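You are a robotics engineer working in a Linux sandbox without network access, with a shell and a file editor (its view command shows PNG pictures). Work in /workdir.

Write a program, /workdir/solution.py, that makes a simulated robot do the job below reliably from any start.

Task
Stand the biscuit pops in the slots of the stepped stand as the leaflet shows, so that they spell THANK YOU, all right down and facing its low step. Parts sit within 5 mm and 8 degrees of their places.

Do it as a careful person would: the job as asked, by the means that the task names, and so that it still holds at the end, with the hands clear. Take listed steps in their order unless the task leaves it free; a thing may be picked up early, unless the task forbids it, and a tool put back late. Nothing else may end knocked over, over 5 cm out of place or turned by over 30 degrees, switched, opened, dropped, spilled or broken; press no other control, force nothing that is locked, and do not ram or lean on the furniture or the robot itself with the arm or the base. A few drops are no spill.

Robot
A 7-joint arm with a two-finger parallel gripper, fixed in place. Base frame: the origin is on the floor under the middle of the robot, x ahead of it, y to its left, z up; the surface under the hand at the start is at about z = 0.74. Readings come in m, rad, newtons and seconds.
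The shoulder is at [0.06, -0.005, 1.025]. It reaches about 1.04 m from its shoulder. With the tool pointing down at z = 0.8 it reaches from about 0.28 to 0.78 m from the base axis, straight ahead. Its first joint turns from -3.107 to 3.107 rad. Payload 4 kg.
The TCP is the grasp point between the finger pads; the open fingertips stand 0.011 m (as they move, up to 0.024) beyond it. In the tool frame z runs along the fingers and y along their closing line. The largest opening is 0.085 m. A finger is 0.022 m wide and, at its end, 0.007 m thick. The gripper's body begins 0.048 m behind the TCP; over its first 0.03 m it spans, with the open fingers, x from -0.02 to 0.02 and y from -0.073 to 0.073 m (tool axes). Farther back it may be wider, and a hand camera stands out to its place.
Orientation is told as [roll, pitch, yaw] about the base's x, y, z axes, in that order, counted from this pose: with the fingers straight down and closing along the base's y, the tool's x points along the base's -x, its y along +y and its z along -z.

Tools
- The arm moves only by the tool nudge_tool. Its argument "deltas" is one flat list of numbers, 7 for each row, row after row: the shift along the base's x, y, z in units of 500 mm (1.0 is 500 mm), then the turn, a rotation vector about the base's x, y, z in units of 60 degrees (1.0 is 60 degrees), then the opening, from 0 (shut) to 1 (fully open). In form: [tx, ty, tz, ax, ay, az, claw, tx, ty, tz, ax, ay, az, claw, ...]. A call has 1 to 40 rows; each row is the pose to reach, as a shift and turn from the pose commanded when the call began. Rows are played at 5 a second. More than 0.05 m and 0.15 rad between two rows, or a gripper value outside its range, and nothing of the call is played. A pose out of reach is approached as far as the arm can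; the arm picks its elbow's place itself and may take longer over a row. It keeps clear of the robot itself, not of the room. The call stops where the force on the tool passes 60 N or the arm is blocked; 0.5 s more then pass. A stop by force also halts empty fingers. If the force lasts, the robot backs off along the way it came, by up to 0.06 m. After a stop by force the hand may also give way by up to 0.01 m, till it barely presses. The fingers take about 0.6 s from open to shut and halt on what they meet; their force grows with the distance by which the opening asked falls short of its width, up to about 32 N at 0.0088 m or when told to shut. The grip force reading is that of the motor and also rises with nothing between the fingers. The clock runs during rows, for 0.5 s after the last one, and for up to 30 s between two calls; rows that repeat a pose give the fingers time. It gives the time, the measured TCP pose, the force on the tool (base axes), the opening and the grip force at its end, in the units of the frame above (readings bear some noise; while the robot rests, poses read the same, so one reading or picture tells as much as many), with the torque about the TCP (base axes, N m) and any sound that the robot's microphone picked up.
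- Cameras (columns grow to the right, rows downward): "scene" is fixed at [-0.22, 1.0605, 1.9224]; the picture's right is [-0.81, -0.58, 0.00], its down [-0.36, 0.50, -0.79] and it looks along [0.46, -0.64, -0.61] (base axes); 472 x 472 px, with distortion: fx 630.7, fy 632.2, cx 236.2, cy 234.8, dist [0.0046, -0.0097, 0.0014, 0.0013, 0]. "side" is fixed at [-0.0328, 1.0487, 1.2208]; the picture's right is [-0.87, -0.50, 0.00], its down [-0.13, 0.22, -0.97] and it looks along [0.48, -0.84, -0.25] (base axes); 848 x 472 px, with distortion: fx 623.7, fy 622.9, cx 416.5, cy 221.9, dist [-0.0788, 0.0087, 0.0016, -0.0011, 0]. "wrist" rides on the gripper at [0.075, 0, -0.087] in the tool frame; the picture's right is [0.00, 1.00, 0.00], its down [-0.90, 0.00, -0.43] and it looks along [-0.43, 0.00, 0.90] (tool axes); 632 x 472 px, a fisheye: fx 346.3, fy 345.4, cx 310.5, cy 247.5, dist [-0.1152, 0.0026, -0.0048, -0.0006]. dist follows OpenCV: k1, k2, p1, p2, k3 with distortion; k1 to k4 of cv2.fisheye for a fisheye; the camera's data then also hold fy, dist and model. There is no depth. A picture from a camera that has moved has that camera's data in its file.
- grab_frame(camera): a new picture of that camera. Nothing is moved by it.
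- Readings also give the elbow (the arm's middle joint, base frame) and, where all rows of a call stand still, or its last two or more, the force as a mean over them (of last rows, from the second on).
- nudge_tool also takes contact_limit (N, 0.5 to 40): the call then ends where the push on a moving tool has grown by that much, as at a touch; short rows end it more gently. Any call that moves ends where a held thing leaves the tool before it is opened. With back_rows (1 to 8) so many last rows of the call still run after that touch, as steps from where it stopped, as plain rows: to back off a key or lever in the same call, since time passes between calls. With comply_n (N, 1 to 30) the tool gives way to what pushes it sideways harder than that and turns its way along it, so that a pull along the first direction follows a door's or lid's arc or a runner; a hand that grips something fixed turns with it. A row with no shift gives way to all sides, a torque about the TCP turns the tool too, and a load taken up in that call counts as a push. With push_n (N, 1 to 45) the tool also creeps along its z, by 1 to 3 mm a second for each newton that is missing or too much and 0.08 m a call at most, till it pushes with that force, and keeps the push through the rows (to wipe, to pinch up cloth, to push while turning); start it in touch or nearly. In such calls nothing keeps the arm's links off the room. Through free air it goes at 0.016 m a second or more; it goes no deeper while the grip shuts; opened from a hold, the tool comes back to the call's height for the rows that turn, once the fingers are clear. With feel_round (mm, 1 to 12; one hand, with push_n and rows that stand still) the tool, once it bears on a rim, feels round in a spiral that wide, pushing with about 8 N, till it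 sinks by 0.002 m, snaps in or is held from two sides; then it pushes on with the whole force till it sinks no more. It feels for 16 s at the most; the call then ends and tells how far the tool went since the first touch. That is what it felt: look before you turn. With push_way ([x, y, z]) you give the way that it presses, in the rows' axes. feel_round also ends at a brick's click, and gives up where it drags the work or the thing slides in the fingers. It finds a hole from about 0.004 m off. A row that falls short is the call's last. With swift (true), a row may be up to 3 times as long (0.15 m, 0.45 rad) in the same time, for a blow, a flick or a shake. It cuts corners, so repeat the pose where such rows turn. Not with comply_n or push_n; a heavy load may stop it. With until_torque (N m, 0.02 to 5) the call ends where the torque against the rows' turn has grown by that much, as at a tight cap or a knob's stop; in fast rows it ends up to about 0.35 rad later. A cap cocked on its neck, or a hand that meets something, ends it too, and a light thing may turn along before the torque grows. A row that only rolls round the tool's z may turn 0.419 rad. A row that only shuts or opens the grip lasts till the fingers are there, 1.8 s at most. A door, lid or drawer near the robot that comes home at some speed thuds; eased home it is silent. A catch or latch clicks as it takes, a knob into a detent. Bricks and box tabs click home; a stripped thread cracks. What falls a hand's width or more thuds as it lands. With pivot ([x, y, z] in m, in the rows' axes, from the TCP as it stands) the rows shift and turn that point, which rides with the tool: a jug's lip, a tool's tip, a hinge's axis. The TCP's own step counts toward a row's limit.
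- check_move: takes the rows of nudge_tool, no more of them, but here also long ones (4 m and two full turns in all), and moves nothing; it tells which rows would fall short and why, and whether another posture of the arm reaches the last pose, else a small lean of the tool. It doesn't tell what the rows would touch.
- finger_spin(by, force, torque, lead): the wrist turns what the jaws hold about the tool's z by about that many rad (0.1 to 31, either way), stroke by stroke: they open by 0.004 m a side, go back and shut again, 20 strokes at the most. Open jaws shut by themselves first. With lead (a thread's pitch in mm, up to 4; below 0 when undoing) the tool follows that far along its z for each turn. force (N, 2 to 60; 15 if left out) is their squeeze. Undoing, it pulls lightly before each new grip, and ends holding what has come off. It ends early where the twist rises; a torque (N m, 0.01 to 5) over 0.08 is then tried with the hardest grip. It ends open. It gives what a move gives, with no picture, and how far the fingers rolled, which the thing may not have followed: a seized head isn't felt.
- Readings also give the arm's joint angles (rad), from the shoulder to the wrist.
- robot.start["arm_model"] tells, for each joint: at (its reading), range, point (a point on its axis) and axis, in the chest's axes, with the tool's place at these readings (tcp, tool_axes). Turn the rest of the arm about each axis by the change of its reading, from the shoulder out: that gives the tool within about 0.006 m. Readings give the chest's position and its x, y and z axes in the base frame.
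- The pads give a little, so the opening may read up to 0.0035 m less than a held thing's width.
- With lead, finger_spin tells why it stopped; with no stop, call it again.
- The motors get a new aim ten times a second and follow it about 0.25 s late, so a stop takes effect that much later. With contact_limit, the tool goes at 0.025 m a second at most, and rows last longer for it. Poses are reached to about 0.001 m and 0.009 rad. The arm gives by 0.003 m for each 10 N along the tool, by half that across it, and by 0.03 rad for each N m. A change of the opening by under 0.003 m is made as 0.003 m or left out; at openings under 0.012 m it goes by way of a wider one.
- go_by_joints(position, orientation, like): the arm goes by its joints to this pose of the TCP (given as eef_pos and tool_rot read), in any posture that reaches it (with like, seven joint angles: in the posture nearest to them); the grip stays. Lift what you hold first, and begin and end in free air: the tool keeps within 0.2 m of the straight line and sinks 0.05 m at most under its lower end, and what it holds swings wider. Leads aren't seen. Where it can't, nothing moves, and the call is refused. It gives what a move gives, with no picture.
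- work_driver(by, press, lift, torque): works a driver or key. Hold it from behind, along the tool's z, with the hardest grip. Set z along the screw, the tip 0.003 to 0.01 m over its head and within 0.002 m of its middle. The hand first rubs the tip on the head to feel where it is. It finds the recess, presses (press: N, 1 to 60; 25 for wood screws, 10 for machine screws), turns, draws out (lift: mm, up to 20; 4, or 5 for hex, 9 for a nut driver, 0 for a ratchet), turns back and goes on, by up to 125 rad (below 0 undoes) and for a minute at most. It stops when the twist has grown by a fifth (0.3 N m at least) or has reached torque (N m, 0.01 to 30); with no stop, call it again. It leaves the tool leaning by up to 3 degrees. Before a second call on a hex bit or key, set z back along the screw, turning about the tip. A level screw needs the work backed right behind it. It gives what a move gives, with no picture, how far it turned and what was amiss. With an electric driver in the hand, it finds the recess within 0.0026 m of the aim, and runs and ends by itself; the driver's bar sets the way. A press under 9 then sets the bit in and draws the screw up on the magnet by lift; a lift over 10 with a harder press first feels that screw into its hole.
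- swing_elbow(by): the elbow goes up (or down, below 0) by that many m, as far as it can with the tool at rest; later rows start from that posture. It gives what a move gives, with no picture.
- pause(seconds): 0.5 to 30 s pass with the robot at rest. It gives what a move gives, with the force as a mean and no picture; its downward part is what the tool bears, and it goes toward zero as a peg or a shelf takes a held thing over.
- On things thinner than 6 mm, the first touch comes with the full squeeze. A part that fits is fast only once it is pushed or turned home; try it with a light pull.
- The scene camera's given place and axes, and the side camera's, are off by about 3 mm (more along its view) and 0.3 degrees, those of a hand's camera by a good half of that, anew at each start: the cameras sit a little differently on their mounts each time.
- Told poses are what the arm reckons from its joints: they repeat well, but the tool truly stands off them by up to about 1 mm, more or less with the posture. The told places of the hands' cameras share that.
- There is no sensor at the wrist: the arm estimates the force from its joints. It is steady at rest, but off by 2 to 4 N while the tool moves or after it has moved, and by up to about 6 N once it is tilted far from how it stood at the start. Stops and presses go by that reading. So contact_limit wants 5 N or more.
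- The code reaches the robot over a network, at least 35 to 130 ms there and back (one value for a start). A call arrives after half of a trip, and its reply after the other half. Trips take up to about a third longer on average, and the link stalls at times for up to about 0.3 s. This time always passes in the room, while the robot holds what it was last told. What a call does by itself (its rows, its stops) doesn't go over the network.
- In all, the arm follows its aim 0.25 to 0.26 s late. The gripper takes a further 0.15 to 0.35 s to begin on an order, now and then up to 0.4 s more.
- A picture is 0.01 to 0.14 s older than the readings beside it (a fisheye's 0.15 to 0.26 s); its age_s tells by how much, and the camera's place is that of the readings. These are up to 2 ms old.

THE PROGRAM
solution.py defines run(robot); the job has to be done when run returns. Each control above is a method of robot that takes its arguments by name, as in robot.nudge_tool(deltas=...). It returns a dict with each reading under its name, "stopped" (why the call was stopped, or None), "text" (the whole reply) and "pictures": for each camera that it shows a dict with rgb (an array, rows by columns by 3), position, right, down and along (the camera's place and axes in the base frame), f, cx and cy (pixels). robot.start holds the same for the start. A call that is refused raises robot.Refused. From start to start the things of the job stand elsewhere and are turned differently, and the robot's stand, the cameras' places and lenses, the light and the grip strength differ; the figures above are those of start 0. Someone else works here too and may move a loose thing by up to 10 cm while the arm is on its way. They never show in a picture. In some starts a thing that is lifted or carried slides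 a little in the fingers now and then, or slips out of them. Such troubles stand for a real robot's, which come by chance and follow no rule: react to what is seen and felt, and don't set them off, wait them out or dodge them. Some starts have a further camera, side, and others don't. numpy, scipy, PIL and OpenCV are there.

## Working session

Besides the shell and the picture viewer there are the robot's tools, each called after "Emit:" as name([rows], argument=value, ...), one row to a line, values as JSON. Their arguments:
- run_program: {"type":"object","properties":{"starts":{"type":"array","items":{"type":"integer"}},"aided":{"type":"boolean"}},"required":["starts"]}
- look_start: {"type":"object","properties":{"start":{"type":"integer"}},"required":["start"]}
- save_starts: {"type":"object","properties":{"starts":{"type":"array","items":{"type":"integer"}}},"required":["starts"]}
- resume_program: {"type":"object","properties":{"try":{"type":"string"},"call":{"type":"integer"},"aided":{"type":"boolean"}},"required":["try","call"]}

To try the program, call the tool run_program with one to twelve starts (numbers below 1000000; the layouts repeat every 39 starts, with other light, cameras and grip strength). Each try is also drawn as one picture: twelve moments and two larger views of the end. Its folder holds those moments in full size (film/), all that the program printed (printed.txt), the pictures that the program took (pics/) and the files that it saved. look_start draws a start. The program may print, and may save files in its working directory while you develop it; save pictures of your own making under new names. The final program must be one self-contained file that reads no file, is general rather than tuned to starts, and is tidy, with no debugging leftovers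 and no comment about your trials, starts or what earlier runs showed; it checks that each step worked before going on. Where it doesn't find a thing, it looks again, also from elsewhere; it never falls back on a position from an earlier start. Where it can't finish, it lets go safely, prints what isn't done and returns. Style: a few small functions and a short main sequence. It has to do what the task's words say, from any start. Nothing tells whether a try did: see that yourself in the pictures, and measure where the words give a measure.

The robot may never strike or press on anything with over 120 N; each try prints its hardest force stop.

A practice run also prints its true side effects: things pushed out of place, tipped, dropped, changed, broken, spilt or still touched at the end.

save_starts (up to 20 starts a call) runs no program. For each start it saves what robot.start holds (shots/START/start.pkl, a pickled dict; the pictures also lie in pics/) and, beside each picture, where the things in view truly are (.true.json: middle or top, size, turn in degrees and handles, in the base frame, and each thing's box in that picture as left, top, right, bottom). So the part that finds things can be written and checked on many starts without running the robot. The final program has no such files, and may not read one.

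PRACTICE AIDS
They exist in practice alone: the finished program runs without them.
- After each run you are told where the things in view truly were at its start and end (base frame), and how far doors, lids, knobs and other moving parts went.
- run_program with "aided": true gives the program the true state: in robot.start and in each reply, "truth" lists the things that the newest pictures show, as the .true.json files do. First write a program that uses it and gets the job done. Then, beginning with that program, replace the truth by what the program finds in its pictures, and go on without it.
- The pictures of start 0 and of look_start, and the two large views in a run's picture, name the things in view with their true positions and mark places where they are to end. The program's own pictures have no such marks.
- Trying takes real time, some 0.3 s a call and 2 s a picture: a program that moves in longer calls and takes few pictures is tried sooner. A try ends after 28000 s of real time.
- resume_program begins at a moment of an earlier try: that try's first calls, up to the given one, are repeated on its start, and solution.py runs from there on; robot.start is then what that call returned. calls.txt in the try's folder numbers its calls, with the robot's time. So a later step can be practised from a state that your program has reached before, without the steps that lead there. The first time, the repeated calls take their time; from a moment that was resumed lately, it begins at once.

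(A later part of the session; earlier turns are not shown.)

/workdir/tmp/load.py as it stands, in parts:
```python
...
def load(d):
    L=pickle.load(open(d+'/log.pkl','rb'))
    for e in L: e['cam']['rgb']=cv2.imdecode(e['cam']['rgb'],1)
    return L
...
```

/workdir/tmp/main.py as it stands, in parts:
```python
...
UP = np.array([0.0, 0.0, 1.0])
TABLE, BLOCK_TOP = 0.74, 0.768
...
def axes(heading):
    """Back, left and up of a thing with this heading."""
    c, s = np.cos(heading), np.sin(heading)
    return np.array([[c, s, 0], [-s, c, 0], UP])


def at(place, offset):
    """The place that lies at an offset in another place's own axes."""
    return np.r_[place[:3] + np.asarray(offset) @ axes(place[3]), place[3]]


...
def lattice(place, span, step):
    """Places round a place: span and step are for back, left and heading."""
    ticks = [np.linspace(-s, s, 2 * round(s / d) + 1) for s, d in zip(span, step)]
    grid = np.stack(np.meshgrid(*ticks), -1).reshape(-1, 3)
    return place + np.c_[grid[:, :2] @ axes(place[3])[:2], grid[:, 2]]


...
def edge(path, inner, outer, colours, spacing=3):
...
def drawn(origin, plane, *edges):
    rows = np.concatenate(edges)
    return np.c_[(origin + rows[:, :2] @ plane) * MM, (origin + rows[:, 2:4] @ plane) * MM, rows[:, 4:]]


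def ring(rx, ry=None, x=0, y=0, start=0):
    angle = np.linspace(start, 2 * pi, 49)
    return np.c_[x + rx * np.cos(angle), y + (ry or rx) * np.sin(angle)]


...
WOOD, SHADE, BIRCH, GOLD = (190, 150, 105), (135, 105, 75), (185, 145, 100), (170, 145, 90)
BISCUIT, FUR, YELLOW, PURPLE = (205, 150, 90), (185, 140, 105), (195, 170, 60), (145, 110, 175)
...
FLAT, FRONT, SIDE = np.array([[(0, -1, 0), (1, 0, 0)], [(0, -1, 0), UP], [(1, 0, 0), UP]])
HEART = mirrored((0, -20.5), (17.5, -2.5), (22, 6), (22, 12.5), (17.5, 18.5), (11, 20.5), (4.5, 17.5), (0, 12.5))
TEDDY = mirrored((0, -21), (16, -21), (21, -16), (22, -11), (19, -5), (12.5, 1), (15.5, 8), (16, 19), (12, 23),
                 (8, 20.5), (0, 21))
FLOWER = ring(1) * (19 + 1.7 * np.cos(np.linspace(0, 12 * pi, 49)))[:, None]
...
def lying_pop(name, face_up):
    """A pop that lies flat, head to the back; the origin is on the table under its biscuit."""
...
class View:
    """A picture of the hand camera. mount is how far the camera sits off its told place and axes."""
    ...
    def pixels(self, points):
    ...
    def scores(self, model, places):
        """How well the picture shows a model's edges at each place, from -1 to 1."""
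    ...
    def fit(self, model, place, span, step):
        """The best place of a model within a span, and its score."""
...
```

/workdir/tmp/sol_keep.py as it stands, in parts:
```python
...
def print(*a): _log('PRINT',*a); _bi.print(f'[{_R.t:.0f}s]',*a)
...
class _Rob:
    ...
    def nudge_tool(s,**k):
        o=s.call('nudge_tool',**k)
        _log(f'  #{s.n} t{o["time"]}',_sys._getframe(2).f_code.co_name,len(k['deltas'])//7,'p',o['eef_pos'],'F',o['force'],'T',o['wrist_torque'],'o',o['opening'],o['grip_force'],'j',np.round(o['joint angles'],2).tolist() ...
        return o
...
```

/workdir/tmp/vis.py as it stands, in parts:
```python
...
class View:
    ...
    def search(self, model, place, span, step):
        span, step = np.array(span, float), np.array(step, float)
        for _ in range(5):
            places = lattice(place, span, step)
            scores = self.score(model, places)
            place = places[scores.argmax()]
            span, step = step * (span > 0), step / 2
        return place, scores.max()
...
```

```bash
cd /workdir; sed -n 151,228p runs/023_start106/out.txt | grep -v "PIC\|joints\|POPS" | cut -c1-135
```

```text
=== FILL 2 teddy 0.45465152018413507
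  #96 t261.9 move 11 p [0.5122, 0.2648, 0.8824] F [-0.5, 0.7, -1.6] T [0.09, -0.13, 0.09] o 0.0224 0.1 j [0.61, 0.66, 0.15, 1.47, -0.1,
TARGET teddy ('teddy biscuit pop', array([ 0.1, -0.3]), np.float64(-0.4))
GRIP 1 0.0
  #98 t263.7 move 5 p [0.6215, 0.2739, 0.883] F [1.9, 1.0, -1.7] T [0.0, 0.16, 0.08] o 0.0224 0.0 j [0.52, 0.89, 0.16, 1.0, -0.13, 1.26
  #99 t265.9 move 8 p [0.6212, 0.2747, 0.8472] F [0.2, 1.0, -2.2] T [-0.08, -0.14, 0.11] o 0.0224 0.1 j [0.52, 0.92, 0.16, 1.04, -0.13,
FEEL transfer -0.8
  #100 t267.7 move 3 p [0.6218, 0.2744, 0.8481] F [0.7, -0.1, -1.4] T [0.21, -0.13, 0.07] o 0.0089 23.5 j [0.52, 0.92, 0.16, 1.04, -0.1
  #101 t269.5 move 6 p [0.6218, 0.2745, 0.8829] F [0.5, 0.9, -2.6] T [0.0, 0.0, -0.1] o 0.0084 23.4 j [0.52, 0.89, 0.16, 1.0, -0.13, 1.
  #102 t270.9 move 3 p [0.592, 0.2717, 0.955] F [0.2, 0.5, -2.6] T [0.01, 0.01, 0.0] o 0.0084 23.4 j [0.55, 0.76, 0.17, 1.02, -0.12, 1.
  #103 t275.8 move 17 p [0.4432, -0.0041, 0.9549] F [-0.3, 1.1, -2.2] T [-0.13, -0.19, -0.03] o 0.0073 0.0 j [0.2, 0.28, 0.28, 1.85, -0
PRINT teddy: INJECTED DROP at [ 0.44 -0.    0.95]
  #104 t277.4 move 3 p [0.4432, -0.0041, 0.955] F [-0.3, 1.1, -2.2] T [-0.11, -0.18, -0.04] o 0.0224 0.0 j [0.2, 0.28, 0.28, 1.85, -0.0
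  #105 t278.6 move 3 p [0.4427, -0.0039, 0.9902] F [0.3, 0.2, -1.5] T [0.03, -0.05, -0.14] o 0.0224 0.1 j [0.21, 0.24, 0.28, 1.78, -0.0
  #106 t281.1 move 9 p [0.42, 0.0006, 1.0798] F [0.7, 0.6, -1.8] T [-0.1, 0.05, 0.08] o 0.0224 0.0 j [0.25, 0.12, 0.28, 1.63, -0.03, 1.
  #109 t286.0 move 12 p [0.5042, -0.1215, 0.965] F [0.1, 1.0, -1.1] T [-0.27, 0.01, -0.06] o 0.0224 0.1 j [-0.28, 0.43, -0.01, 1.58, -0
  #111 t290.8 move 20 p [0.4441, -0.1221, 0.9651] F [0.2, 1.1, -1.1] T [-0.11, 0.06, 0.18] o 0.0224 0.0 j [-0.64, 0.35, -0.45, 1.75, 0.
  #112 t293.9 move 12 p [0.5039, -0.121, 0.9644] F [0.2, 0.1, -1.4] T [0.05, -0.08, 0.09] o 0.0224 0.2 j [-0.66, 0.51, -0.61, 1.56, 0.3
  #114 t296.8 move 11 p [0.3996, -0.24, 0.9986] F [-0.8, 1.3, -2.3] T [0.02, -0.1, -0.02] o 0.0224 0.1 j [-1.07, 0.37, -0.64, 1.64, 0.2
LYING 0.57 [ 0.4453 -0.1463  0.74    1.6297]
  #116 t301.8 move 10 p [0.4455, -0.1466, 0.8987] F [0.3, 0.8, -0.9] T [0.03, 0.02, 0.11] o 0.0224 0.1 j [-0.78, 0.49, -0.59, 1.83, 0.3
LYING 0.64 [ 0.4453 -0.1461  0.74    1.6362]
FOUND teddy (array([ 0.4453, -0.1461,  0.74  ,  1.6362]), True) [('teddy bi', [0.447, -0.172, 0.744], 4.0, 90), ('flower b', [0.388, -0
PRINT found teddy ([0.445, -0.146], 94, True) 
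  #118 t306.6 move 20 p [0.4446, -0.1848, 0.955] F [0.5, 1.8, -1.5] T [-0.28, -0.03, 0.17] o 0.0224 0.0 j [-0.52, 0.38, -0.1, 1.7, 0.04
  #119 t309.9 move 13 p [0.4486, -0.1985, 0.7841] F [0.0, 0.7, -1.4] T [-0.14, -0.15, -0.03] o 0.0224 0.0 j [-0.44, 0.67, 0.06, 1.88, -
  #120 t313.9 move 18 p [0.4486, -0.1978, 0.7639] F [-0.7, 1.7, -0.3] T [-0.19, -0.17, 0.16] o 0.0224 0.5 j [-0.44, 0.71, 0.05, 1.89, -
FEEL take_lying 5.9
  #121 t315.1 move 3 p [0.4484, -0.1989, 0.7651] F [0.4, 0.9, -1.2] T [-0.11, 0.0, 0.17] o 0.0224 0.1 j [-0.44, 0.71, 0.06, 1.89, -0.08
  #122 t317.0 move 3 p [0.4485, -0.1987, 0.7652] F [0.2, 2.4, -1.4] T [-0.26, 0.04, 0.06] o 0.0089 23.1 j [-0.43, 0.71, 0.07, 1.89, -0.
  #123 t318.8 move 6 p [0.4484, -0.1989, 0.7943] F [0.4, 1.9, -2.2] T [-0.18, -0.12, 0.03] o 0.0089 23.1 j [-0.42, 0.65, 0.08, 1.87, -0
  #124 t319.8 move 2 p [0.4484, -0.1989, 0.7943] F [0.4, 1.9, -2.2] T [-0.2, -0.11, 0.01] o 0.0089 23.4 j [-0.42, 0.65, 0.08, 1.87, -0.
  #125 t323.9 move 17 p [0.3796, -0.0525, 0.7836] F [0.5, 1.0, -2.3] T [-0.01, 0.06, 0.1] o 0.0089 22.9 j [-0.15, 0.53, 0.02, 2.25, -0.
  #126 t326.5 move 10 p [0.3796, -0.0526, 0.765] F [-0.2, 1.0, -1.5] T [-0.06, -0.11, 0.19] o 0.0089 23.1 j [-0.15, 0.58, 0.02, 2.26, -
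FEEL put_down 0.0
  #127 t328.1 move 3 p [0.3798, -0.0526, 0.765] F [0.0, 0.9, -1.3] T [-0.04, -0.11, 0.19] o 0.0219 0.0 j [-0.15, 0.58, 0.02, 2.26, -0.0
  #128 t329.4 move 3 p [0.3799, -0.0529, 0.7844] F [0.0, -0.5, -1.6] T [0.2, -0.1, 0.05] o 0.0219 0.3 j [-0.15, 0.53, 0.02, 2.25, -0.03
  #129 t332.4 move 12 p [0.4447, -0.1222, 0.9551] F [0.1, 1.8, -0.2] T [-0.19, -0.05, 0.11] o 0.0219 0.0 j [-0.26, 0.32, 0.06, 1.78, -0
RIMS 0.25 [-0.5 -0.4  0. ] -0.1
RIM 0.28 [-0.3  0.2  0. ]
  #131 t337.2 move 20 p [0.3961, -0.0313, 0.9553] F [-0.1, 1.2, -1.2] T [-0.11, -0.21, 0.13] o 0.0219 0.0 j [-0.43, 0.2, -0.39, 1.97, 0
  #132 t340.0 move 11 p [0.3803, -0.0004, 0.898] F [0.1, 1.0, -1.3] T [-0.08, -0.02, 0.17] o 0.0219 0.1 j [-0.45, 0.29, -0.54, 2.12, 0.
LYING 0.67 [0.3802 0.0003 0.74   1.5643]
  #134 t344.9 move 20 p [0.3801, -0.0197, 0.9552] F [0.8, 2.0, -1.5] T [-0.17, 0.08, -0.01] o 0.0219 0.0 j [0.32, 0.35, -0.2, 2.01, 0.6
  #135 t348.5 move 15 p [0.3797, -0.0276, 0.7824] F [1.1, 3.2, -1.7] T [-0.36, -0.23, 0.12] o 0.0219 0.3 j [0.72, 0.95, 0.16, 2.03, 0.7
  #136 t352.6 move 18 p [0.3802, -0.0276, 0.7627] F [2.3, 4.2, -0.3] T [-0.4, -0.05, -0.18] o 0.0219 0.0 j [0.87, 1.03, 0.37, 2.02, 0.6
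FEEL take_lying 5.9
  #137 t353.8 move 3 p [0.3801, -0.0274, 0.7637] F [1.7, 3.2, -1.1] T [-0.29, -0.07, -0.24] o 0.0219 0.0 j [0.87, 1.03, 0.37, 2.03, 0.6
  #138 t355.8 move 3 p [0.38, -0.0274, 0.7637] F [1.8, 3.4, -1.2] T [-0.33, -0.08, -0.22] o 0.0092 3.0 j [0.88, 1.03, 0.37, 2.03, 0.62,
  #139 t357.0 move 3 p [0.38, -0.0274, 0.7637] F [1.8, 3.5, -1.2] T [-0.38, -0.08, -0.23] o 0.0092 4.0 j [0.88, 1.03, 0.37, 2.03, 0.62,
  #140 t358.5 move 3 p [0.38, -0.0274, 0.7637] F [1.8, 3.4, -1.2] T [-0.34, -0.09, -0.22] o 0.0084 25.0 j [0.88, 1.03, 0.37, 2.03, 0.62
  #141 t360.3 move 6 p [0.3803, -0.0277, 0.7927] F [0.9, 4.1, -2.6] T [-0.49, -0.23, -0.13] o 0.0084 25.6 j [0.88, 0.95, 0.38, 2.05, 0.
  #142 t361.4 move 2 p [0.3803, -0.0277, 0.7927] F [1.0, 4.1, -2.5] T [-0.51, -0.22, -0.16] o 0.0084 25.5 j [0.88, 0.95, 0.38, 2.05, 0.
  #143 t366.0 move 20 p [0.4433, -0.1216, 0.9545] F [-0.9, 0.4, -4.0] T [0.05, -0.48, -0.22] o 0.0084 25.3 j [1.32, -0.26, 1.71, 2.37, 
  #144 t368.4 move 7 p [0.5931, -0.1208, 0.9081] F [-1.2, 0.1, -3.6] T [0.09, -0.66, 0.04] o 0.0084 25.2 j [2.38, -0.48, 2.65, 2.04, 0.
  #145 t372.0 move 15 p [0.593, -0.1204, 0.8799] F [-1.7, 0.6, -3.6] T [0.07, -0.7, -0.07] o 0.0084 25.0 j [2.42, -0.54, 2.69, 2.06, 0.
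FEEL rescue -0.5
  #146 t373.4 move 3 p [0.593, -0.1203, 0.88] F [-2.3, 0.1, -3.6] T [0.13, -0.79, 0.01] o 0.0216 0.0 j [2.43, -0.53, 2.7, 2.07, 0.03, 0
  #147 t374.8 move 4 p [0.5529, -0.1205, 0.9374] F [-0.9, 0.3, -4.1] T [0.07, -0.6, -0.1] o 0.0216 0.2 j [2.2, -0.36, 2.49, 2.12, -0.02
  #148 t376.1 move 3 p [0.5529, -0.1204, 0.9373] F [-0.9, 0.2, -4.1] T [0.11, -0.59, -0.08] o 0.0216 0.1 j [2.2, -0.36, 2.49, 2.12, -0.
  #149 t377.3 move 3 p [0.553, -0.1204, 0.9726] F [-0.7, 0.2, -4.1] T [0.13, -0.56, -0.07] o 0.0216 0.0 j [2.12, -0.3, 2.42, 2.07, -0.0
  #150 t382.4 move 20 p [0.4195, 0.0002, 1.08] F [0.1, 0.8, -1.1] T [0.04, -0.24, 0.07] o 0.0216 0.0 j [0.85, 0.15, 1.0, 1.65, -0.13, 1
  #151 t383.3 move 1 p [0.4195, 0.0002, 1.0801] F [0.1, 0.8, -1.2] T [0.03, -0.21, 0.05] o 0.0216 0.0 j [0.85, 0.15, 1.0, 1.65, -0.13, 
```

```bash
cd /workdir; printf 'def run(robot):\n    robot.grab_frame(camera="wrist")\n' > solution.py; sed -n 136,142p runs/023_start106/calls.txt
```

```text
136 352.6 s nudge_tool
137 353.8 s nudge_tool
138 355.8 s nudge_tool
139 357.0 s nudge_tool
140 358.5 s nudge_tool
141 360.3 s nudge_tool
142 361.4 s nudge_tool
```

Emit:
resume_program(try="023_start106", call=139)

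```text
start 106: the program ran to its end; ended at 357 s after 1 calls; force stops 0; side effects: pp teddy0 is still touched; picture: runs/024_start106/film.png
truly, at the start (base frame, m): stepped stand middle [0.563, -0.04, 0.795], turned -90.0 degrees; teddy biscuit pop middle [0.622, 0.274, 0.794], turned -85.0 degrees; flower biscuit pop middle [0.621, -0.419, 0.793], turned -98.0 degrees; teddy biscuit pop middle [0.557, -0.322, 0.794], turned -98.0 degrees; letter t biscuit pop middle [0.548, 0.239, 0.794], turned -85.0 degrees; letter h biscuit pop middle [0.631, 0.158, 0.794], turned -85.0 degrees; letter a biscuit pop middle [0.635, -0.303, 0.794], turned -98.0 degrees; letter n biscuit pop middle [0.548, -0.38, 0.794], turned -98.0 degrees; letter k biscuit pop middle [0.616, 0.332, 0.794], turned -85.0 degrees; heart biscuit pop middle [0.544, 0.297, 0.793], turned -85.0 degrees; letter y biscuit pop middle [0.564, -0.265, 0.794], turned -98.0 degrees; letter o biscuit pop middle [0.626, 0.216, 0.794], turned -85.0 degrees; letter u biscuit pop middle [0.553, 0.181, 0.794], turned -85.0 degrees; heart biscuit pop middle [0.628, -0.361, 0.793], turned -98.0 degrees; drying block middle [0.589, 0.242, 0.754], turned -85.0 degrees
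truly, at the end (base frame, m): stepped stand middle [0.563, -0.04, 0.795], turned -90.0 degrees; teddy biscuit pop middle [0.38, -0.025, 0.744], turned 0.0 degrees; flower biscuit pop middle [0.388, -0.153, 0.744], turned -135.0 degrees; teddy biscuit pop middle [0.611, 0.04, 0.876], turned -90.0 degrees; letter t biscuit pop middle [0.547, 0.239, 0.794], turned -85.0 degrees; letter h biscuit pop middle [0.631, 0.159, 0.794], turned -85.0 degrees; letter a biscuit pop middle [0.635, -0.303, 0.794], turned -98.0 degrees; letter n biscuit pop middle [0.548, -0.38, 0.794], turned -98.0 degrees; letter k biscuit pop middle [0.616, 0.332, 0.794], turned -85.0 degrees; heart biscuit pop middle [0.543, 0.297, 0.793], turned -85.0 degrees; letter y biscuit pop middle [0.564, -0.265, 0.794], turned -98.0 degrees; letter o biscuit pop middle [0.626, 0.216, 0.794], turned -85.0 degrees; letter u biscuit pop middle [0.552, 0.181, 0.794], turned -85.0 degrees; heart biscuit pop middle [0.628, -0.361, 0.793], turned -98.0 degrees; drying block middle [0.589, 0.242, 0.754], turned -85.0 degrees; waiting block middle [0.595, -0.342, 0.754], turned -98.0 degrees
```

```bash
cd /workdir; cat > tmp/stickf.py <<'E'
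import re,sys
for r in sys.argv[1:]:
    print(r); L=open(f'runs/{r}/out.txt').read().split('\n'); name=None; out=[]
    for i,l in enumerate(L):
        if l.startswith('=== FILL'): name=l.split()[3]
        if l.startswith('FOUND'): up='True)' in l.split('[(')[0]
        if l.startswith('FEEL take_lying'):
            f=[]
            for m in L[i+2:i+14]:
                g=re.search(r' move (\d+) .* o ([\d.]+) ([\d.]+) j',m)
                if not g: break
                f.append(f'{float(g[2])*1e3:.1f}/{g[3]}')
                if g[1]!='3': break
            z=re.search(r'#(\d+).*p \[(.*?)\]',L[i+1]); print('  ',name,'up' if up else 'dn',z[1],z[2].split(',')[2],*f)
E
python3 tmp/stickf.py 013_start4 013_start105 023_start4 023_start105 023_start106 023_start107
```

```text
013_start4
   N dn 149  0.7652 9.2/9.4 8.8/27.5 8.8/27.7
   N dn 165  0.7641 8.8/27.8 8.8/28.4
   U dn 289  0.7656 8.8/25.6 8.8/26.1
   U dn 304  0.7641 8.8/27.0 8.8/27.0
   heart dn 359  0.7653 9.2/8.9 8.5/26.3 8.5/26.1
   heart dn 374  0.7644 8.5/29.4 8.5/28.7
013_start105
   flower dn 76  0.7654 9.2/5.8 9.2/13.8 9.2/13.5 9.2/13.6 9.2/14.3
   flower dn 94  0.764 9.2/13.3 9.2/13.2 9.2/13.5 9.2/13.7 9.2/13.0
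   A dn 275  0.7654 9.2/4.1 9.2/13.4 9.2/13.5 9.2/12.9 9.2/13.2
   A dn 294  0.7639 9.2/13.2 9.2/12.8 9.2/12.9 9.2/13.0 9.2/13.0
   heart dn 457  0.7654 9.2/5.2 9.2/13.3 9.2/13.9 9.2/14.0 9.2/13.7
   heart dn 475  0.7637 9.2/12.9 9.2/12.8 9.2/13.1 9.2/13.1 9.2/13.2
023_start4
   T up 96  0.765 9.2/24.9 9.2/25.4
   T up 111  0.7642 8.8/26.0 8.8/25.7
   A up 172  0.7652 9.2/26.6 9.2/27.0
   A up 187  0.7642 9.2/25.9 9.2/25.6
   K up 248  0.7652 8.8/24.4 8.8/24.8
   K up 264  0.7643 9.2/3.7 9.2/3.8 8.8/26.5 8.8/26.2
   O dn 359  0.7652 9.2/5.0 9.2/4.9 9.2/26.4 9.2/25.9
   O dn 377  0.764 9.2/26.8 9.2/26.3
023_start105
   flower dn 64  0.7652 9.2/2.2 9.2/2.5 9.2/5.4 9.2/5.4 9.2/5.3 9.2/8.1 9.2/9.8 9.2/9.9
   flower dn 85  0.764 9.6/3.9 9.6/3.4 9.6/3.4 9.6/4.1 9.2/13.0 9.2/12.6
   T dn 184  0.7653 9.2/3.4 9.2/3.7 9.2/3.3 9.2/3.8 9.2/12.7 9.2/13.1
   T dn 203  0.7641 9.2/11.9 9.2/12.0
   H dn 262  0.7652 9.2/2.6 9.2/2.6 9.2/4.4 9.2/3.4 9.2/7.0 9.2/7.6 9.2/9.9 9.2/10.2
   H dn 284  0.764 9.2/4.1 9.2/4.0 9.2/3.8 9.2/3.6 9.2/13.4 9.2/13.1
   K up 431  0.7653 9.6/3.0 9.6/3.0 9.2/5.8 9.2/5.9 9.2/7.8 9.2/7.6 9.2/12.5 9.2/12.2
   K up 453  0.764 9.6/3.4 9.6/3.1 9.6/3.5 9.6/3.0 9.2/12.9 9.2/12.3
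   heart dn 591  0.7655 9.2/2.5 9.2/2.1 9.2/13.0 9.2/12.1
   heart dn 608  0.7643 9.6/4.6 9.6/3.9 9.6/4.3 9.6/4.6 9.2/13.8 9.2/13.3
023_start106
   teddy up 121  0.7651 8.9/23.1 8.9/23.1
   teddy up 137  0.7637 9.2/3.0 9.2/4.0 8.4/25.0 8.4/25.6
   K dn 251  0.7651 8.4/21.5 8.1/21.7
   K dn 267  0.7639 8.4/0.7 8.4/0.1 7.3/42.5 7.3/0.0
   K dn 303  0.765 8.4/21.9 8.4/22.6
   K dn 320  0.7641 8.9/0.1 8.9/0.1 8.9/0.1 8.9/0.0 8.1/27.5 8.1/27.2
   K dn 382  0.7652 8.4/0.1 8.4/0.2 8.4/0.0 8.4/0.0 8.1/31.0 8.1/30.8
   K dn 403  0.7637 8.4/2.1 8.4/2.4 8.4/2.3 8.4/2.4 8.4/10.3 8.4/10.6
   K dn 465  0.7651 8.1/2.9 8.1/2.4 8.1/2.4 8.1/2.3 8.1/6.1 8.1/11.3 8.1/11.4
   K dn 487  0.7638 8.4/0.1 8.4/0.3 8.4/0.4 8.4/0.3 8.1/27.1 8.1/26.7
   heart dn 548  0.7652 8.4/23.5 8.4/23.5
   Y dn 650  0.7653 8.1/0.9 8.1/0.4 8.1/1.2 8.1/0.8 8.1/6.2 8.1/11.3 8.1/11.3
   Y dn 686  0.7652 8.9/23.4 8.9/23.5
   Y dn 701  0.7642 8.9/4.3 8.9/5.0 8.9/28.0 8.9/27.8
   Y dn 733  0.7656 8.9/0.1 8.9/0.1 8.9/0.1 8.9/0.0 8.1/29.4 8.1/29.5
   Y dn 753  0.7642 8.9/0.1 8.9/0.0 8.9/0.1 8.9/0.1 8.4/9.7 8.4/9.0
   Y dn 806  0.765 8.9/5.2 8.9/5.3 8.9/5.0 8.9/5.7 8.4/10.5 8.4/10.2Traceback (most recent call last):
  File "/workdir/tmp/stickf.py", line 14, in <module>
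    z=re.search(r'#(\d+).*p \[(.*?)\]',L[i+1]); print('  ',name,'up' if up else 'dn',z[1],z[2].split(',')[2],*f)
                                                                                     ~^^^
TypeError: 'NoneType' object is not subscriptable
```

```bash
cd /workdir; cat > solution.py <<'E'
def run(robot):
    out=[]
    for gap in (9.4,9.2,9,8.8,8.6,8.4,8.3,8.2,8.1,8,7.9,7.8,7.7,7.6,7.5):
        o=robot.nudge_tool(deltas=[0,0,0,0,0,0,14/85]*2+[0,0,0,0,0,0,gap/85]*3); out.append(f"{gap}:{o['opening']*1e3:.1f}/{o['grip_force']}")
        if o['grip_force']>15: break
    print(*out)
E
```

```text
(no output)
```

Emit:
resume_program(try="023_start106", call=139)

```text
start 106: the program ran to its end; ended at 392 s after 15 calls; force stops 0; side effects: pp teddy0 broken; pp teddy0 is still touched; picture: runs/025_start106/film.png
truly, at the start (base frame, m): stepped stand middle [0.563, -0.04, 0.795], turned -90.0 degrees; teddy biscuit pop middle [0.622, 0.274, 0.794], turned -85.0 degrees; flower biscuit pop middle [0.621, -0.419, 0.793], turned -98.0 degrees; teddy biscuit pop middle [0.557, -0.322, 0.794], turned -98.0 degrees; letter t biscuit pop middle [0.548, 0.239, 0.794], turned -85.0 degrees; letter h biscuit pop middle [0.631, 0.158, 0.794], turned -85.0 degrees; letter a biscuit pop middle [0.635, -0.303, 0.794], turned -98.0 degrees; letter n biscuit pop middle [0.548, -0.38, 0.794], turned -98.0 degrees; letter k biscuit pop middle [0.616, 0.332, 0.794], turned -85.0 degrees; heart biscuit pop middle [0.544, 0.297, 0.793], turned -85.0 degrees; letter y biscuit pop middle [0.564, -0.265, 0.794], turned -98.0 degrees; letter o biscuit pop middle [0.626, 0.216, 0.794], turned -85.0 degrees; letter u biscuit pop middle [0.553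, 0.181, 0.794], turned -85.0 degrees; heart biscuit pop middle [0.628, -0.361, 0.793], turned -98.0 degrees; drying block middle [0.589, 0.242, 0.754], turned -85.0 degrees
truly, at the end (base frame, m): stepped stand middle [0.563, -0.04, 0.795], turned -90.0 degrees; teddy biscuit pop middle [0.381, -0.025, 0.744], turned 0.0 degrees; flower biscuit pop middle [0.388, -0.153, 0.744], turned -135.0 degrees; teddy biscuit pop middle [0.611, 0.04, 0.876], turned -90.0 degrees; letter t biscuit pop middle [0.547, 0.239, 0.794], turned -85.0 degrees; letter h biscuit pop middle [0.631, 0.159, 0.794], turned -85.0 degrees; letter a biscuit pop middle [0.635, -0.303, 0.794], turned -98.0 degrees; letter n biscuit pop middle [0.548, -0.38, 0.794], turned -98.0 degrees; letter k biscuit pop middle [0.616, 0.332, 0.794], turned -85.0 degrees; heart biscuit pop middle [0.543, 0.297, 0.793], turned -85.0 degrees; letter y biscuit pop middle [0.564, -0.265, 0.794], turned -98.0 degrees; letter o biscuit pop middle [0.626, 0.216, 0.794], turned -85.0 degrees; letter u biscuit pop middle [0.552, 0.181, 0.794], turned -85.0 degrees; heart biscuit pop middle [0.628, -0.361, 0.793], turned -98.0 degrees; drying block middle [0.589, 0.242, 0.754], turned -85.0 degrees; waiting block middle [0.595, -0.342, 0.754], turned -98.0 degrees
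9.4:9.7/0.0 9.2:9.2/0.1 9:9.2/1.0 8.8:9.2/3.1 8.6:8.9/3.9 8.4:8.9/4.7 8.3:8.9/4.9 8.2:8.9/5.4 8.1:8.9/5.3 8:8.9/5.6 7.9:8.9/5.2 7.8:8.9/4.8 7.7:8.9/5.3 7.6:8.9/5.0 7.5:8.4/26.3
```

```bash
cd /workdir; cat tmp/ev.py tmp/load.py | head -70; cat > tmp/lyset.py <<'E'
from ev import *
import glob,pickle
def lyset():
    out=[]
    for r in sorted(glob.glob('runs/013_*')+glob.glob('runs/023_*')+glob.glob('runs/02[6-9]_*')+glob.glob('runs/0[3-9]*')):
        try: L=load(r)
        except Exception: continue
        for e in L:
            if e['truth'] and ('find_lying' in e['tag'] or 'look_down' in e['tag']):
                out.append((r,e,[t for t in e['truth'] if 'biscuit' in t['name'] and t['tilt']>60]))
    return out
if __name__=='__main__':
    S=lyset(); print(len(S)); print([t for r,e,T in S for t in T][:3])
E
cd /workdir && PYTHONPATH=tmp python3 tmp/lyset.py
```

```text
import sys; sys.path.insert(0,'tmp')
from load import *
import main; from main import *
import pickle,os,glob
np.set_printoptions(precision=2,suppress=True,linewidth=200)
def nm(t): 
    n=t['name'].replace(' biscuit pop','').replace('letter ',''); return n.upper() if len(n)==1 else n
def cases():
    if os.path.exists('/workdir/tmp/cases.pkl'): return pickle.load(open('/workdir/tmp/cases.pkl','rb'))
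    C=[]
    for r in sorted(glob.glob('/workdir/runs/00[89]*')+glob.glob('/workdir/runs/010*')):
        L=load(r); cnt={}
        for i,e in enumerate(L):
            tag=e['tag']
            if tag.split()[0] not in('front','placed','final','survey','look','is_set','look_from') or 'find_lying' in tag or 'find_slot' in tag or 'look_down' in tag: continue
            if 'fy' not in e['cam'] or len(e['cam']['dist'])!=4: continue
            cnt[tag]=cnt.get(tag,0)+1
            if cnt[tag]>30: continue
            C.append((r[14:],i,tag,e['cam'],e.get('mount',np.zeros(6)),e['truth'],np.array(e['state']['eef_pos'])))
    pickle.dump(C,open('/workdir/tmp/cases.pkl','wb')); return C
def standing(c,name=None):
    for t in (c[5].values() if isinstance(c[5],dict) else c[5] or []):
        if 'pop' in t['name'] and t['tilt']<8 and (name is None or nm(t)==name):
            z=t['foot_top_z'][0]+STICK
            p=np.r_[t['centre'][:2],z,radians(t['yaw']+90)]; p[3]=(p[3]+pi/2)%pi-pi/2
            o=offset_from(p,np.array(c[3]['position']))
            if -0.3<o[0]<-0.085 and abs(o[1])<0.2: yield t,p,o
import pickle,cv2,glob,numpy as np
def load(d):
    L=pickle.load(open(d+'/log.pkl','rb'))
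    for e in L: e['cam']['rgb']=cv2.imdecode(e['cam']['rgb'],1)
    return L
def bgr(e): return np.ascontiguousarray(e['cam']['rgb'][...,::-1])Traceback (most recent call last):
  File "/workdir/tmp/lyset.py", line 1, in <module>
    from ev import *
  File "/workdir/tmp/ev.py", line 2, in <module>
    from load import *
  File "/workdir/tmp/load.py", line 1, in <module>
    import pickle,cv2,glob,numpy as np
ModuleNotFoundError: No module named 'cv2'
```

```bash
cd /workdir && python3 tmp/lyset.py; cat > tmp/lycrop.py <<'E'
from lyset import *
S=lyset(); tiles=[]
for r,e,T in S:
    if 'look_down' not in e['tag']: continue
    v=View(e['cam'],e['mount'])
    for t in T:
        if norm(np.array(t['centre'][:2])-e['state']['eef_pos'][:2])<0.05 and t['centre'][2]<0.748:
            h=radians(t['yaw']+90); c=np.r_[t['centre'][:2],0.75,h]
            g=np.stack(np.meshgrid(np.linspace(.035,-.035,140),np.linspace(.06,-.06,240)),-1)
            P=c[:3]+g[...,1:2]*axes(h)[0]+g[...,0:1]*axes(h)[1]
            u,w=v.pixels(P); im=cv2.remap(bgr(e),np.float32(u),np.float32(w),cv2.INTER_LINEAR)
            cv2.putText(im,r[-7:]+nm(t)[:2],(2,12),0,.4,(255,255,255)); tiles.append(im)
print(len(tiles)); tiles=tiles[::2][:27]; tiles+= [tiles[0]*0]*(-len(tiles)%9)
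cv2.imwrite('tmp/ly.png',np.vstack([np.hstack(tiles[i:i+9]) for i in range(0,len(tiles),9)]))
E
python3 tmp/lycrop.py
```

```text
262
[{'name': 'flower biscuit pop', 'centre': [0.401, -0.293, 0.745], 'size': [0.044, 0.009, 0.094], 'yaw': -94.0, 'tilt': 90, 'foot_top_z': [0.74, 0.749]}, {'name': 'flower biscuit pop', 'centre': [0.401, -0.293, 0.745], 'size': [0.044, 0.009, 0.094], 'yaw': -94.0, 'tilt': 90, 'foot_top_z': [0.74, 0.749]}, {'name': 'flower biscuit pop', 'centre': [0.401, -0.293, 0.745], 'size': [0.044, 0.009, 0.094], 'yaw': -94.0, 'tilt': 90, 'foot_top_z': [0.74, 0.749]}]
67
```

View /workdir/tmp/ly.png

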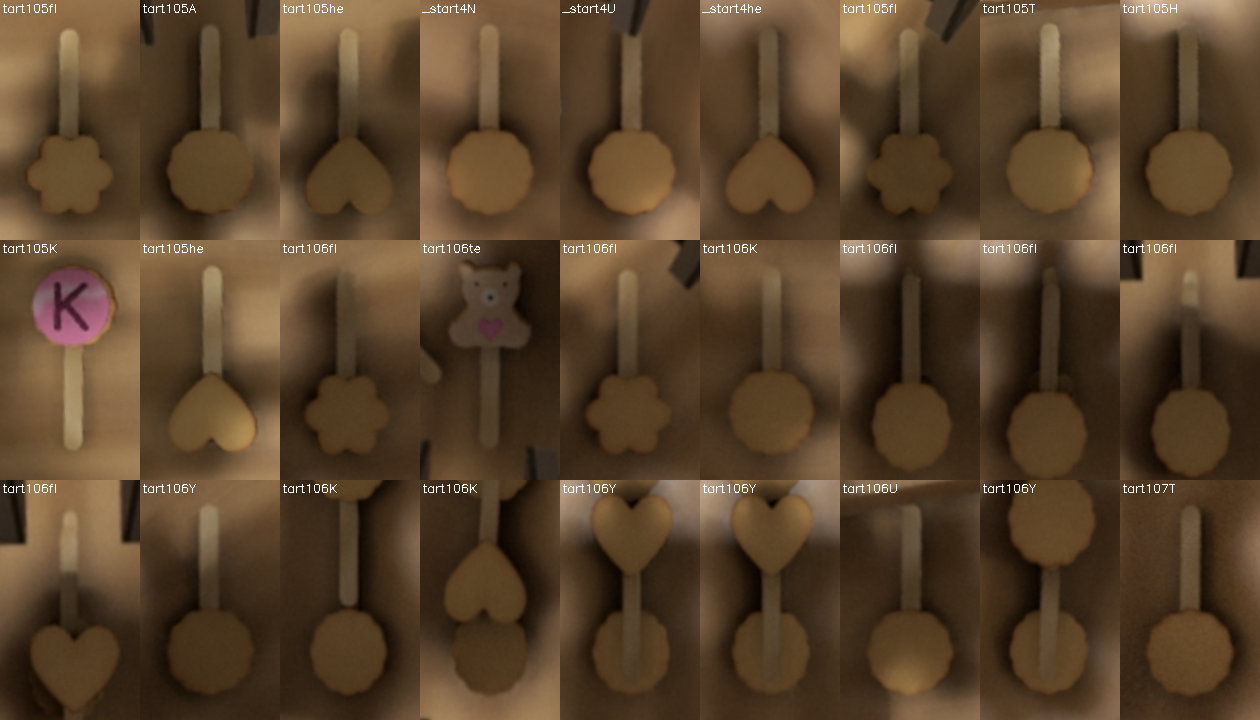

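```bash
cd /workdir && cat > tmp/lyeval.py <<'E'
from lyset import *
import time
S=lyset()
def model(name,up,v=0):
    d=2 if v<2 else 1.5
    stick = edge([(-4.75, -26), (-4.75, -72), (4.75, -72), (4.75, -26)], -d, d, (BIRCH, SHADE), 4)
    if up: return lying_pop(name,up)
    fl=FLOWER*1.05 if v==0 else ring(1)*(17.3+4.3*abs(np.cos(np.linspace(0,6*pi,49)))**.7)[:,None]
    outline = {"teddy": TEDDY, "heart": HEART * 1.03, "flower": fl}.get(name, ring(21.3))
    return np.r_[drawn((0, 0, 10), FLAT, edge(outline, -d, d, (BISCUIT, SHADE), 4)), drawn((0, 0, 8), FLAT, stick)]
for v in (0,1,2):
  res={}
  for r,e,T in S:
    if r.endswith('106') and e['n']>400: continue
    V=View(e['cam'],e['mount']); close='look_down' in e['tag']
    for t in T:
        dist=norm(np.array(t['centre'][:2])-e['state']['eef_pos'][:2])
        if dist>(0.05 if close else 0.2) or t['centre'][2]>0.748: continue
        best=[]
        for up in (True,False):
            h=radians(t['yaw']+(90 if up else 270)); c=at(np.r_[t['centre'][:2],TABLE,h],(0.026,0,0))
            best.append(V.fit(model(nm(t),up,v),c,(.006,.006,.1),(.002,.002,.05))[1])
        up=best[0]>best[1]; n=nm(t); n='L' if len(n)==1 else n
        res.setdefault((close,n,up),[]).append(max(best))
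  print('variant',v)
  for k in sorted(res): print('  ',k,np.sort(res[k]).round(2)[:10],len(res[k]))
E
python3 tmp/lyeval.py
```

```text
variant 0
   (False, 'L', np.False_) [0.35 0.36 0.52 0.64 0.66 0.66 0.67 0.68 0.69 0.77] 11
   (False, 'L', np.True_) [0.6  0.62 0.64 0.64 0.64 0.65 0.65] 7
   (False, 'flower', np.False_) [0.49 0.49 0.5  0.52 0.52 0.52 0.57 0.58 0.58 0.59] 14
   (False, 'heart', np.False_) [0.36 0.37 0.57 0.65 0.72] 5
   (False, 'teddy', np.True_) [0.57] 1
   (True, 'L', np.False_) [0.54 0.56 0.56 0.57 0.58 0.59 0.6  0.6  0.61 0.63] 17
   (True, 'L', np.True_) [0.67 0.69 0.7  0.7  0.7  0.71 0.71 0.71 0.71 0.71] 12
   (True, 'flower', np.False_) [0.42 0.43 0.43 0.44 0.53 0.6  0.62 0.62 0.64 0.65] 11
   (True, 'heart', np.False_) [0.59 0.59 0.6  0.62 0.62 0.63] 6
   (True, 'teddy', np.True_) [0.64 0.67] 2
variant 1
   (False, 'L', np.False_) [0.35 0.36 0.52 0.64 0.66 0.66 0.67 0.68 0.69 0.77] 11
   (False, 'L', np.True_) [0.6  0.62 0.64 0.64 0.64 0.65 0.65] 7
   (False, 'flower', np.False_) [0.47 0.5  0.5  0.5  0.51 0.52 0.58 0.59 0.59 0.6 ] 14
   (False, 'heart', np.False_) [0.36 0.37 0.57 0.65 0.72] 5
   (False, 'teddy', np.True_) [0.57] 1
   (True, 'L', np.False_) [0.54 0.56 0.56 0.57 0.58 0.59 0.6  0.6  0.61 0.63] 17
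   (True, 'L', np.True_) [0.67 0.69 0.7  0.7  0.7  0.71 0.71 0.71 0.71 0.71] 12
   (True, 'flower', np.False_) [0.42 0.43 0.45 0.47 0.52 0.62 0.64 0.64 0.66 0.67] 11
   (True, 'heart', np.False_) [0.59 0.59 0.6  0.62 0.62 0.63] 6
   (True, 'teddy', np.True_) [0.64 0.67] 2
variant 2
   (False, 'L', np.False_) [0.33 0.34 0.48 0.59 0.61 0.62 0.63 0.64 0.64 0.74] 11
   (False, 'L', np.True_) [0.6  0.62 0.64 0.64 0.64 0.65 0.65] 7
   (False, 'flower', np.False_) [0.42 0.44 0.46 0.47 0.47 0.48 0.54 0.55 0.55 0.55] 14
   (False, 'heart', np.False_) [0.33 0.34 0.53 0.61 0.69] 5
   (False, 'teddy', np.True_) [0.57] 1
   (True, 'L', np.False_) [0.5  0.52 0.53 0.54 0.55 0.56 0.56 0.57 0.57 0.59] 17
   (True, 'L', np.True_) [0.67 0.69 0.7  0.7  0.7  0.71 0.71 0.71 0.71 0.71] 12
   (True, 'flower', np.False_) [0.38 0.41 0.41 0.44 0.49 0.58 0.58 0.59 0.62 0.63] 11
   (True, 'heart', np.False_) [0.54 0.54 0.56 0.58 0.58 0.59] 6
   (True, 'teddy', np.True_) [0.64 0.67] 2
```

```bash
cd /workdir && cat > tmp/lyeval2.py <<'E'
from lyset import *
import time
from multiprocessing import Pool
cv2.setNumThreads(1)
S=[s for s in lyset() if not (s[0].endswith('106') and s[1]['n']>400)]
FL=ring(1)*(17.3+4.3*abs(np.cos(np.linspace(0,6*pi,49)))**.7)[:,None]
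def parts(name,sh,do):
    stick = edge([(-4.75, -26), (-4.75, -72), (4.75, -72), (4.75, -26)], -2, do, (BIRCH, sh), 4)
    outline = {"teddy": TEDDY, "heart": HEART * 1.03, "flower": FL}.get(name, ring(21.3))
    return drawn((0, 0, 10), FLAT, edge(outline, -2, do, (BISCUIT, sh), 4)), drawn((0, 0, 8), FLAT, stick)
def cands(i):
    r,e,T=S[i]; V=View(e['cam'],e['mount']); hp=np.array(e['state']['eef_pos']); out=[]
    name=['K','flower','heart','teddy'][i%4]; m=np.r_[parts(name,SHADE,2)]
    P=lattice(np.r_[hp[0]+.04,hp[1],TABLE,0],(.2,.15,pi),(.004,.004,radians(7.5))); sc=V.scores(m[::2],P)
    for t in T: sc[norm(P[:,:2]-t['centre'][:2],axis=1)<.075]=0
    for k in range(4):
        g=P[sc.argmax()]; sc[norm(P[:,:2]-g[:2],axis=1)<.04]=0
        out.append((i,name,V.fit(m,g,(.004,.004,.13),(.002,.002,.065))[0],False))
    for t in T:
        dist=norm(np.array(t['centre'][:2])-hp[:2])
        if dist>0.2 or t['centre'][2]>0.748: continue
        f=[V.fit(lying_pop(nm(t),up),at(np.r_[t['centre'][:2],TABLE,radians(t['yaw']+(90 if up else 270))],(0.026,0,0)),(.006,.006,.1),(.002,.002,.05)) for up in (True,False)]
        if f[1][1]>f[0][1]: out.append((i,nm(t),f[1][0],True))
    return out
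if __name__=='__main__':
    t=time.time(); C=sum(Pool(2).map(cands,range(len(S))),[]); pickle.dump(C,open('tmp/lyc.pkl','wb')); print(len(S),len(C),time.time()-t)
E
python3 tmp/lyeval2.py
cat > tmp/lyeval3.py <<'E'
from lyeval2 import *
C=pickle.load(open('tmp/lyc.pkl','rb')); Vs={}
for sh,do in ((SHADE,2),(SHADE,3),((160,120,80),2),((165,125,85),2.5),((150,115,75),2)):
    R=[]
    for i,n,p,true in C:
        V=Vs.setdefault(i,View(S[i][1]['cam'],S[i][1]['mount'])); a,b=parts(n,sh,do)
        q=V.fit(np.r_[a,b],p,(.001,.001,.02),(.001,.001,.02))[0]
        sa,sb,s=[V.scores(m,q[None])[0] for m in (a,b,np.r_[a,b])]
        R.append((true,'look_down' in S[i][1]['tag'],s,min(sa,sb),sa,sb))
    R=np.array(R); print(sh,do)
    for col,nme in ((2,'mean'),(3,'min'),(4,'outl')):
        print('  ',nme,'true close',np.sort(R[(R[:,0]==1)&(R[:,1]==1),col])[:5],'far',np.sort(R[(R[:,0]==1)&(R[:,1]==0),col])[:7],'false',np.sort(R[R[:,0]==0,col])[::-1][[0,1,2,5,10,30]])
E
python3 tmp/lyeval3.py
```

```text
202 874 176.8403661251068
(135, 105, 75) 2
   mean true close [0.42 0.43 0.45 0.47 0.48] far [0.35 0.36 0.36 0.37 0.47 0.5  0.5 ] false [0.53 0.51 0.5  0.48 0.47 0.45]
   min true close [0.2  0.22 0.38 0.38 0.41] far [0.18 0.19 0.34 0.34 0.43 0.44 0.45] false [0.45 0.44 0.43 0.4  0.38 0.35]
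   outl true close [0.38 0.41 0.44 0.49 0.5 ] far [0.18 0.19 0.34 0.34 0.43 0.44 0.45] false [0.47 0.45 0.45 0.41 0.39 0.35]
(135, 105, 75) 3
   mean true close [0.45 0.47 0.48 0.5  0.52] far [0.33 0.34 0.35 0.36 0.46 0.48 0.52] false [0.56 0.54 0.53 0.51 0.51 0.46]
   min true close [0.18 0.21 0.37 0.4  0.42] far [0.18 0.18 0.31 0.34 0.41 0.44 0.46] false [0.49 0.46 0.45 0.42 0.4  0.37]
   outl true close [0.44 0.49 0.51 0.6  0.6 ] far [0.18 0.18 0.34 0.35 0.41 0.44 0.51] false [0.51 0.49 0.46 0.45 0.41 0.38]
(160, 120, 80) 2
   mean true close [0.53 0.54 0.59 0.61 0.62] far [0.53 0.53 0.56 0.57 0.59 0.61 0.62] false [0.57 0.56 0.54 0.51 0.48 0.45]
   min true close [0.43 0.44 0.44 0.48 0.51] far [0.22 0.22 0.37 0.37 0.5  0.52 0.53] false [0.44 0.43 0.43 0.42 0.4  0.37]
   outl true close [0.44 0.48 0.52 0.58 0.59] far [0.22 0.22 0.37 0.37 0.5  0.53 0.53] false [0.52 0.51 0.48 0.46 0.43 0.4 ]
(165, 125, 85) 2.5
   mean true close [0.52 0.53 0.57 0.6  0.61] far [0.52 0.54 0.55 0.55 0.61 0.62 0.67] false [0.6  0.59 0.58 0.56 0.51 0.47]
   min true close [0.39 0.42 0.43 0.45 0.47] far [0.26 0.26 0.42 0.42 0.5  0.51 0.56] false [0.48 0.48 0.47 0.44 0.42 0.39]
   outl true close [0.39 0.45 0.47 0.5  0.5 ] far [0.26 0.26 0.42 0.42 0.5  0.51 0.56] false [0.53 0.53 0.49 0.49 0.46 0.4 ]
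(150, 115, 75) 2
   mean true close [0.52 0.54 0.59 0.59 0.6 ] far [0.48 0.48 0.5  0.53 0.54 0.54 0.56] false [0.56 0.54 0.53 0.5  0.47 0.45]
   min true close [0.37 0.37 0.48 0.49 0.5 ] far [0.17 0.18 0.35 0.36 0.41 0.44 0.45] false [0.45 0.43 0.42 0.41 0.4  0.37]
   outl true close [0.49 0.5  0.56 0.62 0.64] far [0.17 0.18 0.35 0.36 0.41 0.44 0.54] false [0.53 0.5  0.49 0.43 0.42 0.39]
```

```bash
cd /workdir && cat > tmp/lyeval4.py <<'E'
from lyeval2 import *
C=pickle.load(open('tmp/lyc.pkl','rb')); Vs={}; R=[]
for i,n,p,true in C:
    V=Vs.setdefault(i,View(S[i][1]['cam'],S[i][1]['mount'])); m=np.r_[parts(n,(155,118,78),2)]
    q,s=V.fit(m,p,(.001,.001,.02),(.001,.001,.02)); R.append((s,i,n,q,true))
F=sorted([r for r in R if not r[4]],key=lambda r:-r[0])[:18]; T=sorted([r for r in R if r[4]],key=lambda r:r[0])[:9]
tiles=[]
for s,i,n,c,true in F+T:
    g=np.stack(np.meshgrid(np.linspace(.035,-.035,140),np.linspace(.035,-.085,240)),-1)
    P=c[:3]+UP*.009+g[...,1:2]*axes(c[3])[0]+g[...,0:1]*axes(c[3])[1]
    u,w=Vs[i].pixels(P); im=cv2.remap(bgr(S[i][1]),np.float32(u),np.float32(w),cv2.INTER_LINEAR)
    cv2.putText(im,f'{s:.2f} {n[:2]} {c[0]:.2f},{c[1]:.2f}',(2,12),0,.4,(255,255,255)); tiles.append(im)
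cv2.imwrite('tmp/ly.png',np.vstack([np.hstack(tiles[i:i+9]) for i in range(0,len(tiles),9)]))
E
python3 tmp/lyeval4.py
```

```text
(no output)
```

View /workdir/tmp/ly.png

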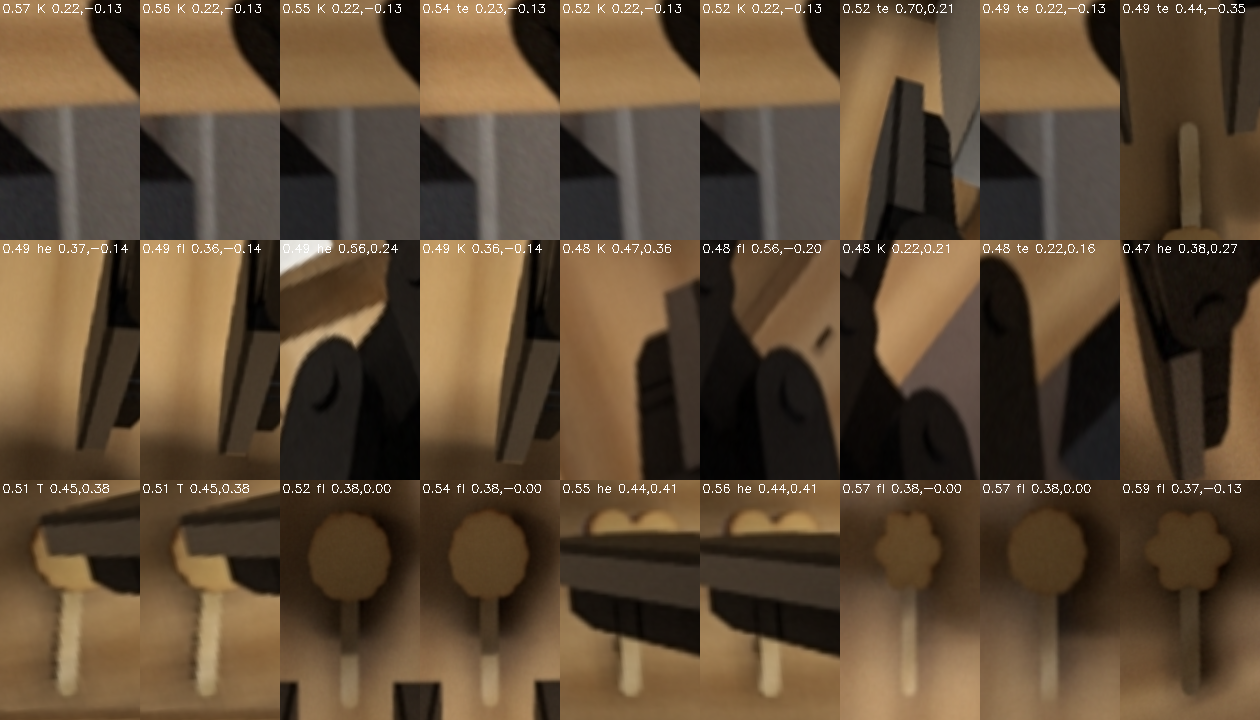

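```bash
cd /workdir && python3 - <<'E'
import pickle,glob
s=pickle.load(open(sorted(glob.glob('shots/*/start.pkl'))[0],'rb'))
m=s['arm_model']
print(type(m), m.keys() if isinstance(m,dict) else '')
for j in (m['joints'] if isinstance(m,dict) and 'joints' in m else m): print(j if not isinstance(j,dict) else (j.get('at'),j.get('range')))
E
grep -h "joints allow" -B2 runs/008_start16/out.txt | head -8; python3 - <<'E'
import re,glob,numpy as np
J=[eval(m) for f in glob.glob('/workdir/runs/0[12]*/out.txt') for m in re.findall(r' j (\[.*?\])',open(f).read())]
J=np.array(J); print(J.min(0),J.max(0))
E
```

```text
<class 'dict'> dict_keys(['at', 'range', 'point', 'axis', 'slides', 'tcp', 'tool_axes'])
at
range
point
axis
slides
tcp
tool_axes
joint angles: [-0.471, 0.771, 0.157, 1.009, -0.11, 1.367, 2.297]
elbow: [0.3189, -0.1381, 1.326]
joints allow a turn about the tool's z of: [5.76, -0.873]
[-1.58 -0.54 -1.89  0.06 -1.88 -0.65 -2.96] [2.43 1.88 2.7  2.53 2.43 1.92 2.96]
```

```bash
cd /workdir && python3 - <<'E'
import pickle,glob
s=pickle.load(open(sorted(glob.glob('shots/*/start.pkl'))[0],'rb'))
print(s['arm_model']['range'])
E
grep -h -o "allow a turn.*" runs/*/out.txt runs/*/printed.txt | head -0; python3 - <<'E'
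import re,glob,numpy as np
for f in glob.glob('/workdir/runs/02*/out.txt')+glob.glob('/workdir/runs/013*/out.txt'):
    n=0
    for l in open(f):
        m=re.search(r' j (\[.*?\])',l)
        if m and abs(eval(m[1])[6])>2.9 and n<2: print(f[14:27],l[:70],m[1]); n+=1
E
```

```text
[[-3.05433, 3.05433], [-2.19911, 2.19911], [-3.05433, 3.05433], [0.03491, 2.53073], [-3.05433, 3.05433], [-2.04204, 2.04204], [-3.05433, 3.05433]]
023_start105/   #451 t937.8 move 18 p [0.3791, 0.0295, 0.7828] F [-0.7, 1.2, 2.7] T  [-0.68, 0.95, -0.08, 2.06, -0.85, 0.99, 2.96]
023_start106/   #265 t616.4 move 15 p [0.3794, -0.0272, 0.7826] F [0.6, 2.8, -1.3] T [0.65, 0.95, 0.06, 2.03, 0.84, 1.03, -2.96]
023_start107/   #397 t884.1 move 15 p [0.3812, -0.0283, 0.7823] F [1.7, -2.1, -0.6]  [0.67, 0.95, 0.1, 2.02, 0.81, 1.01, -2.91]
```

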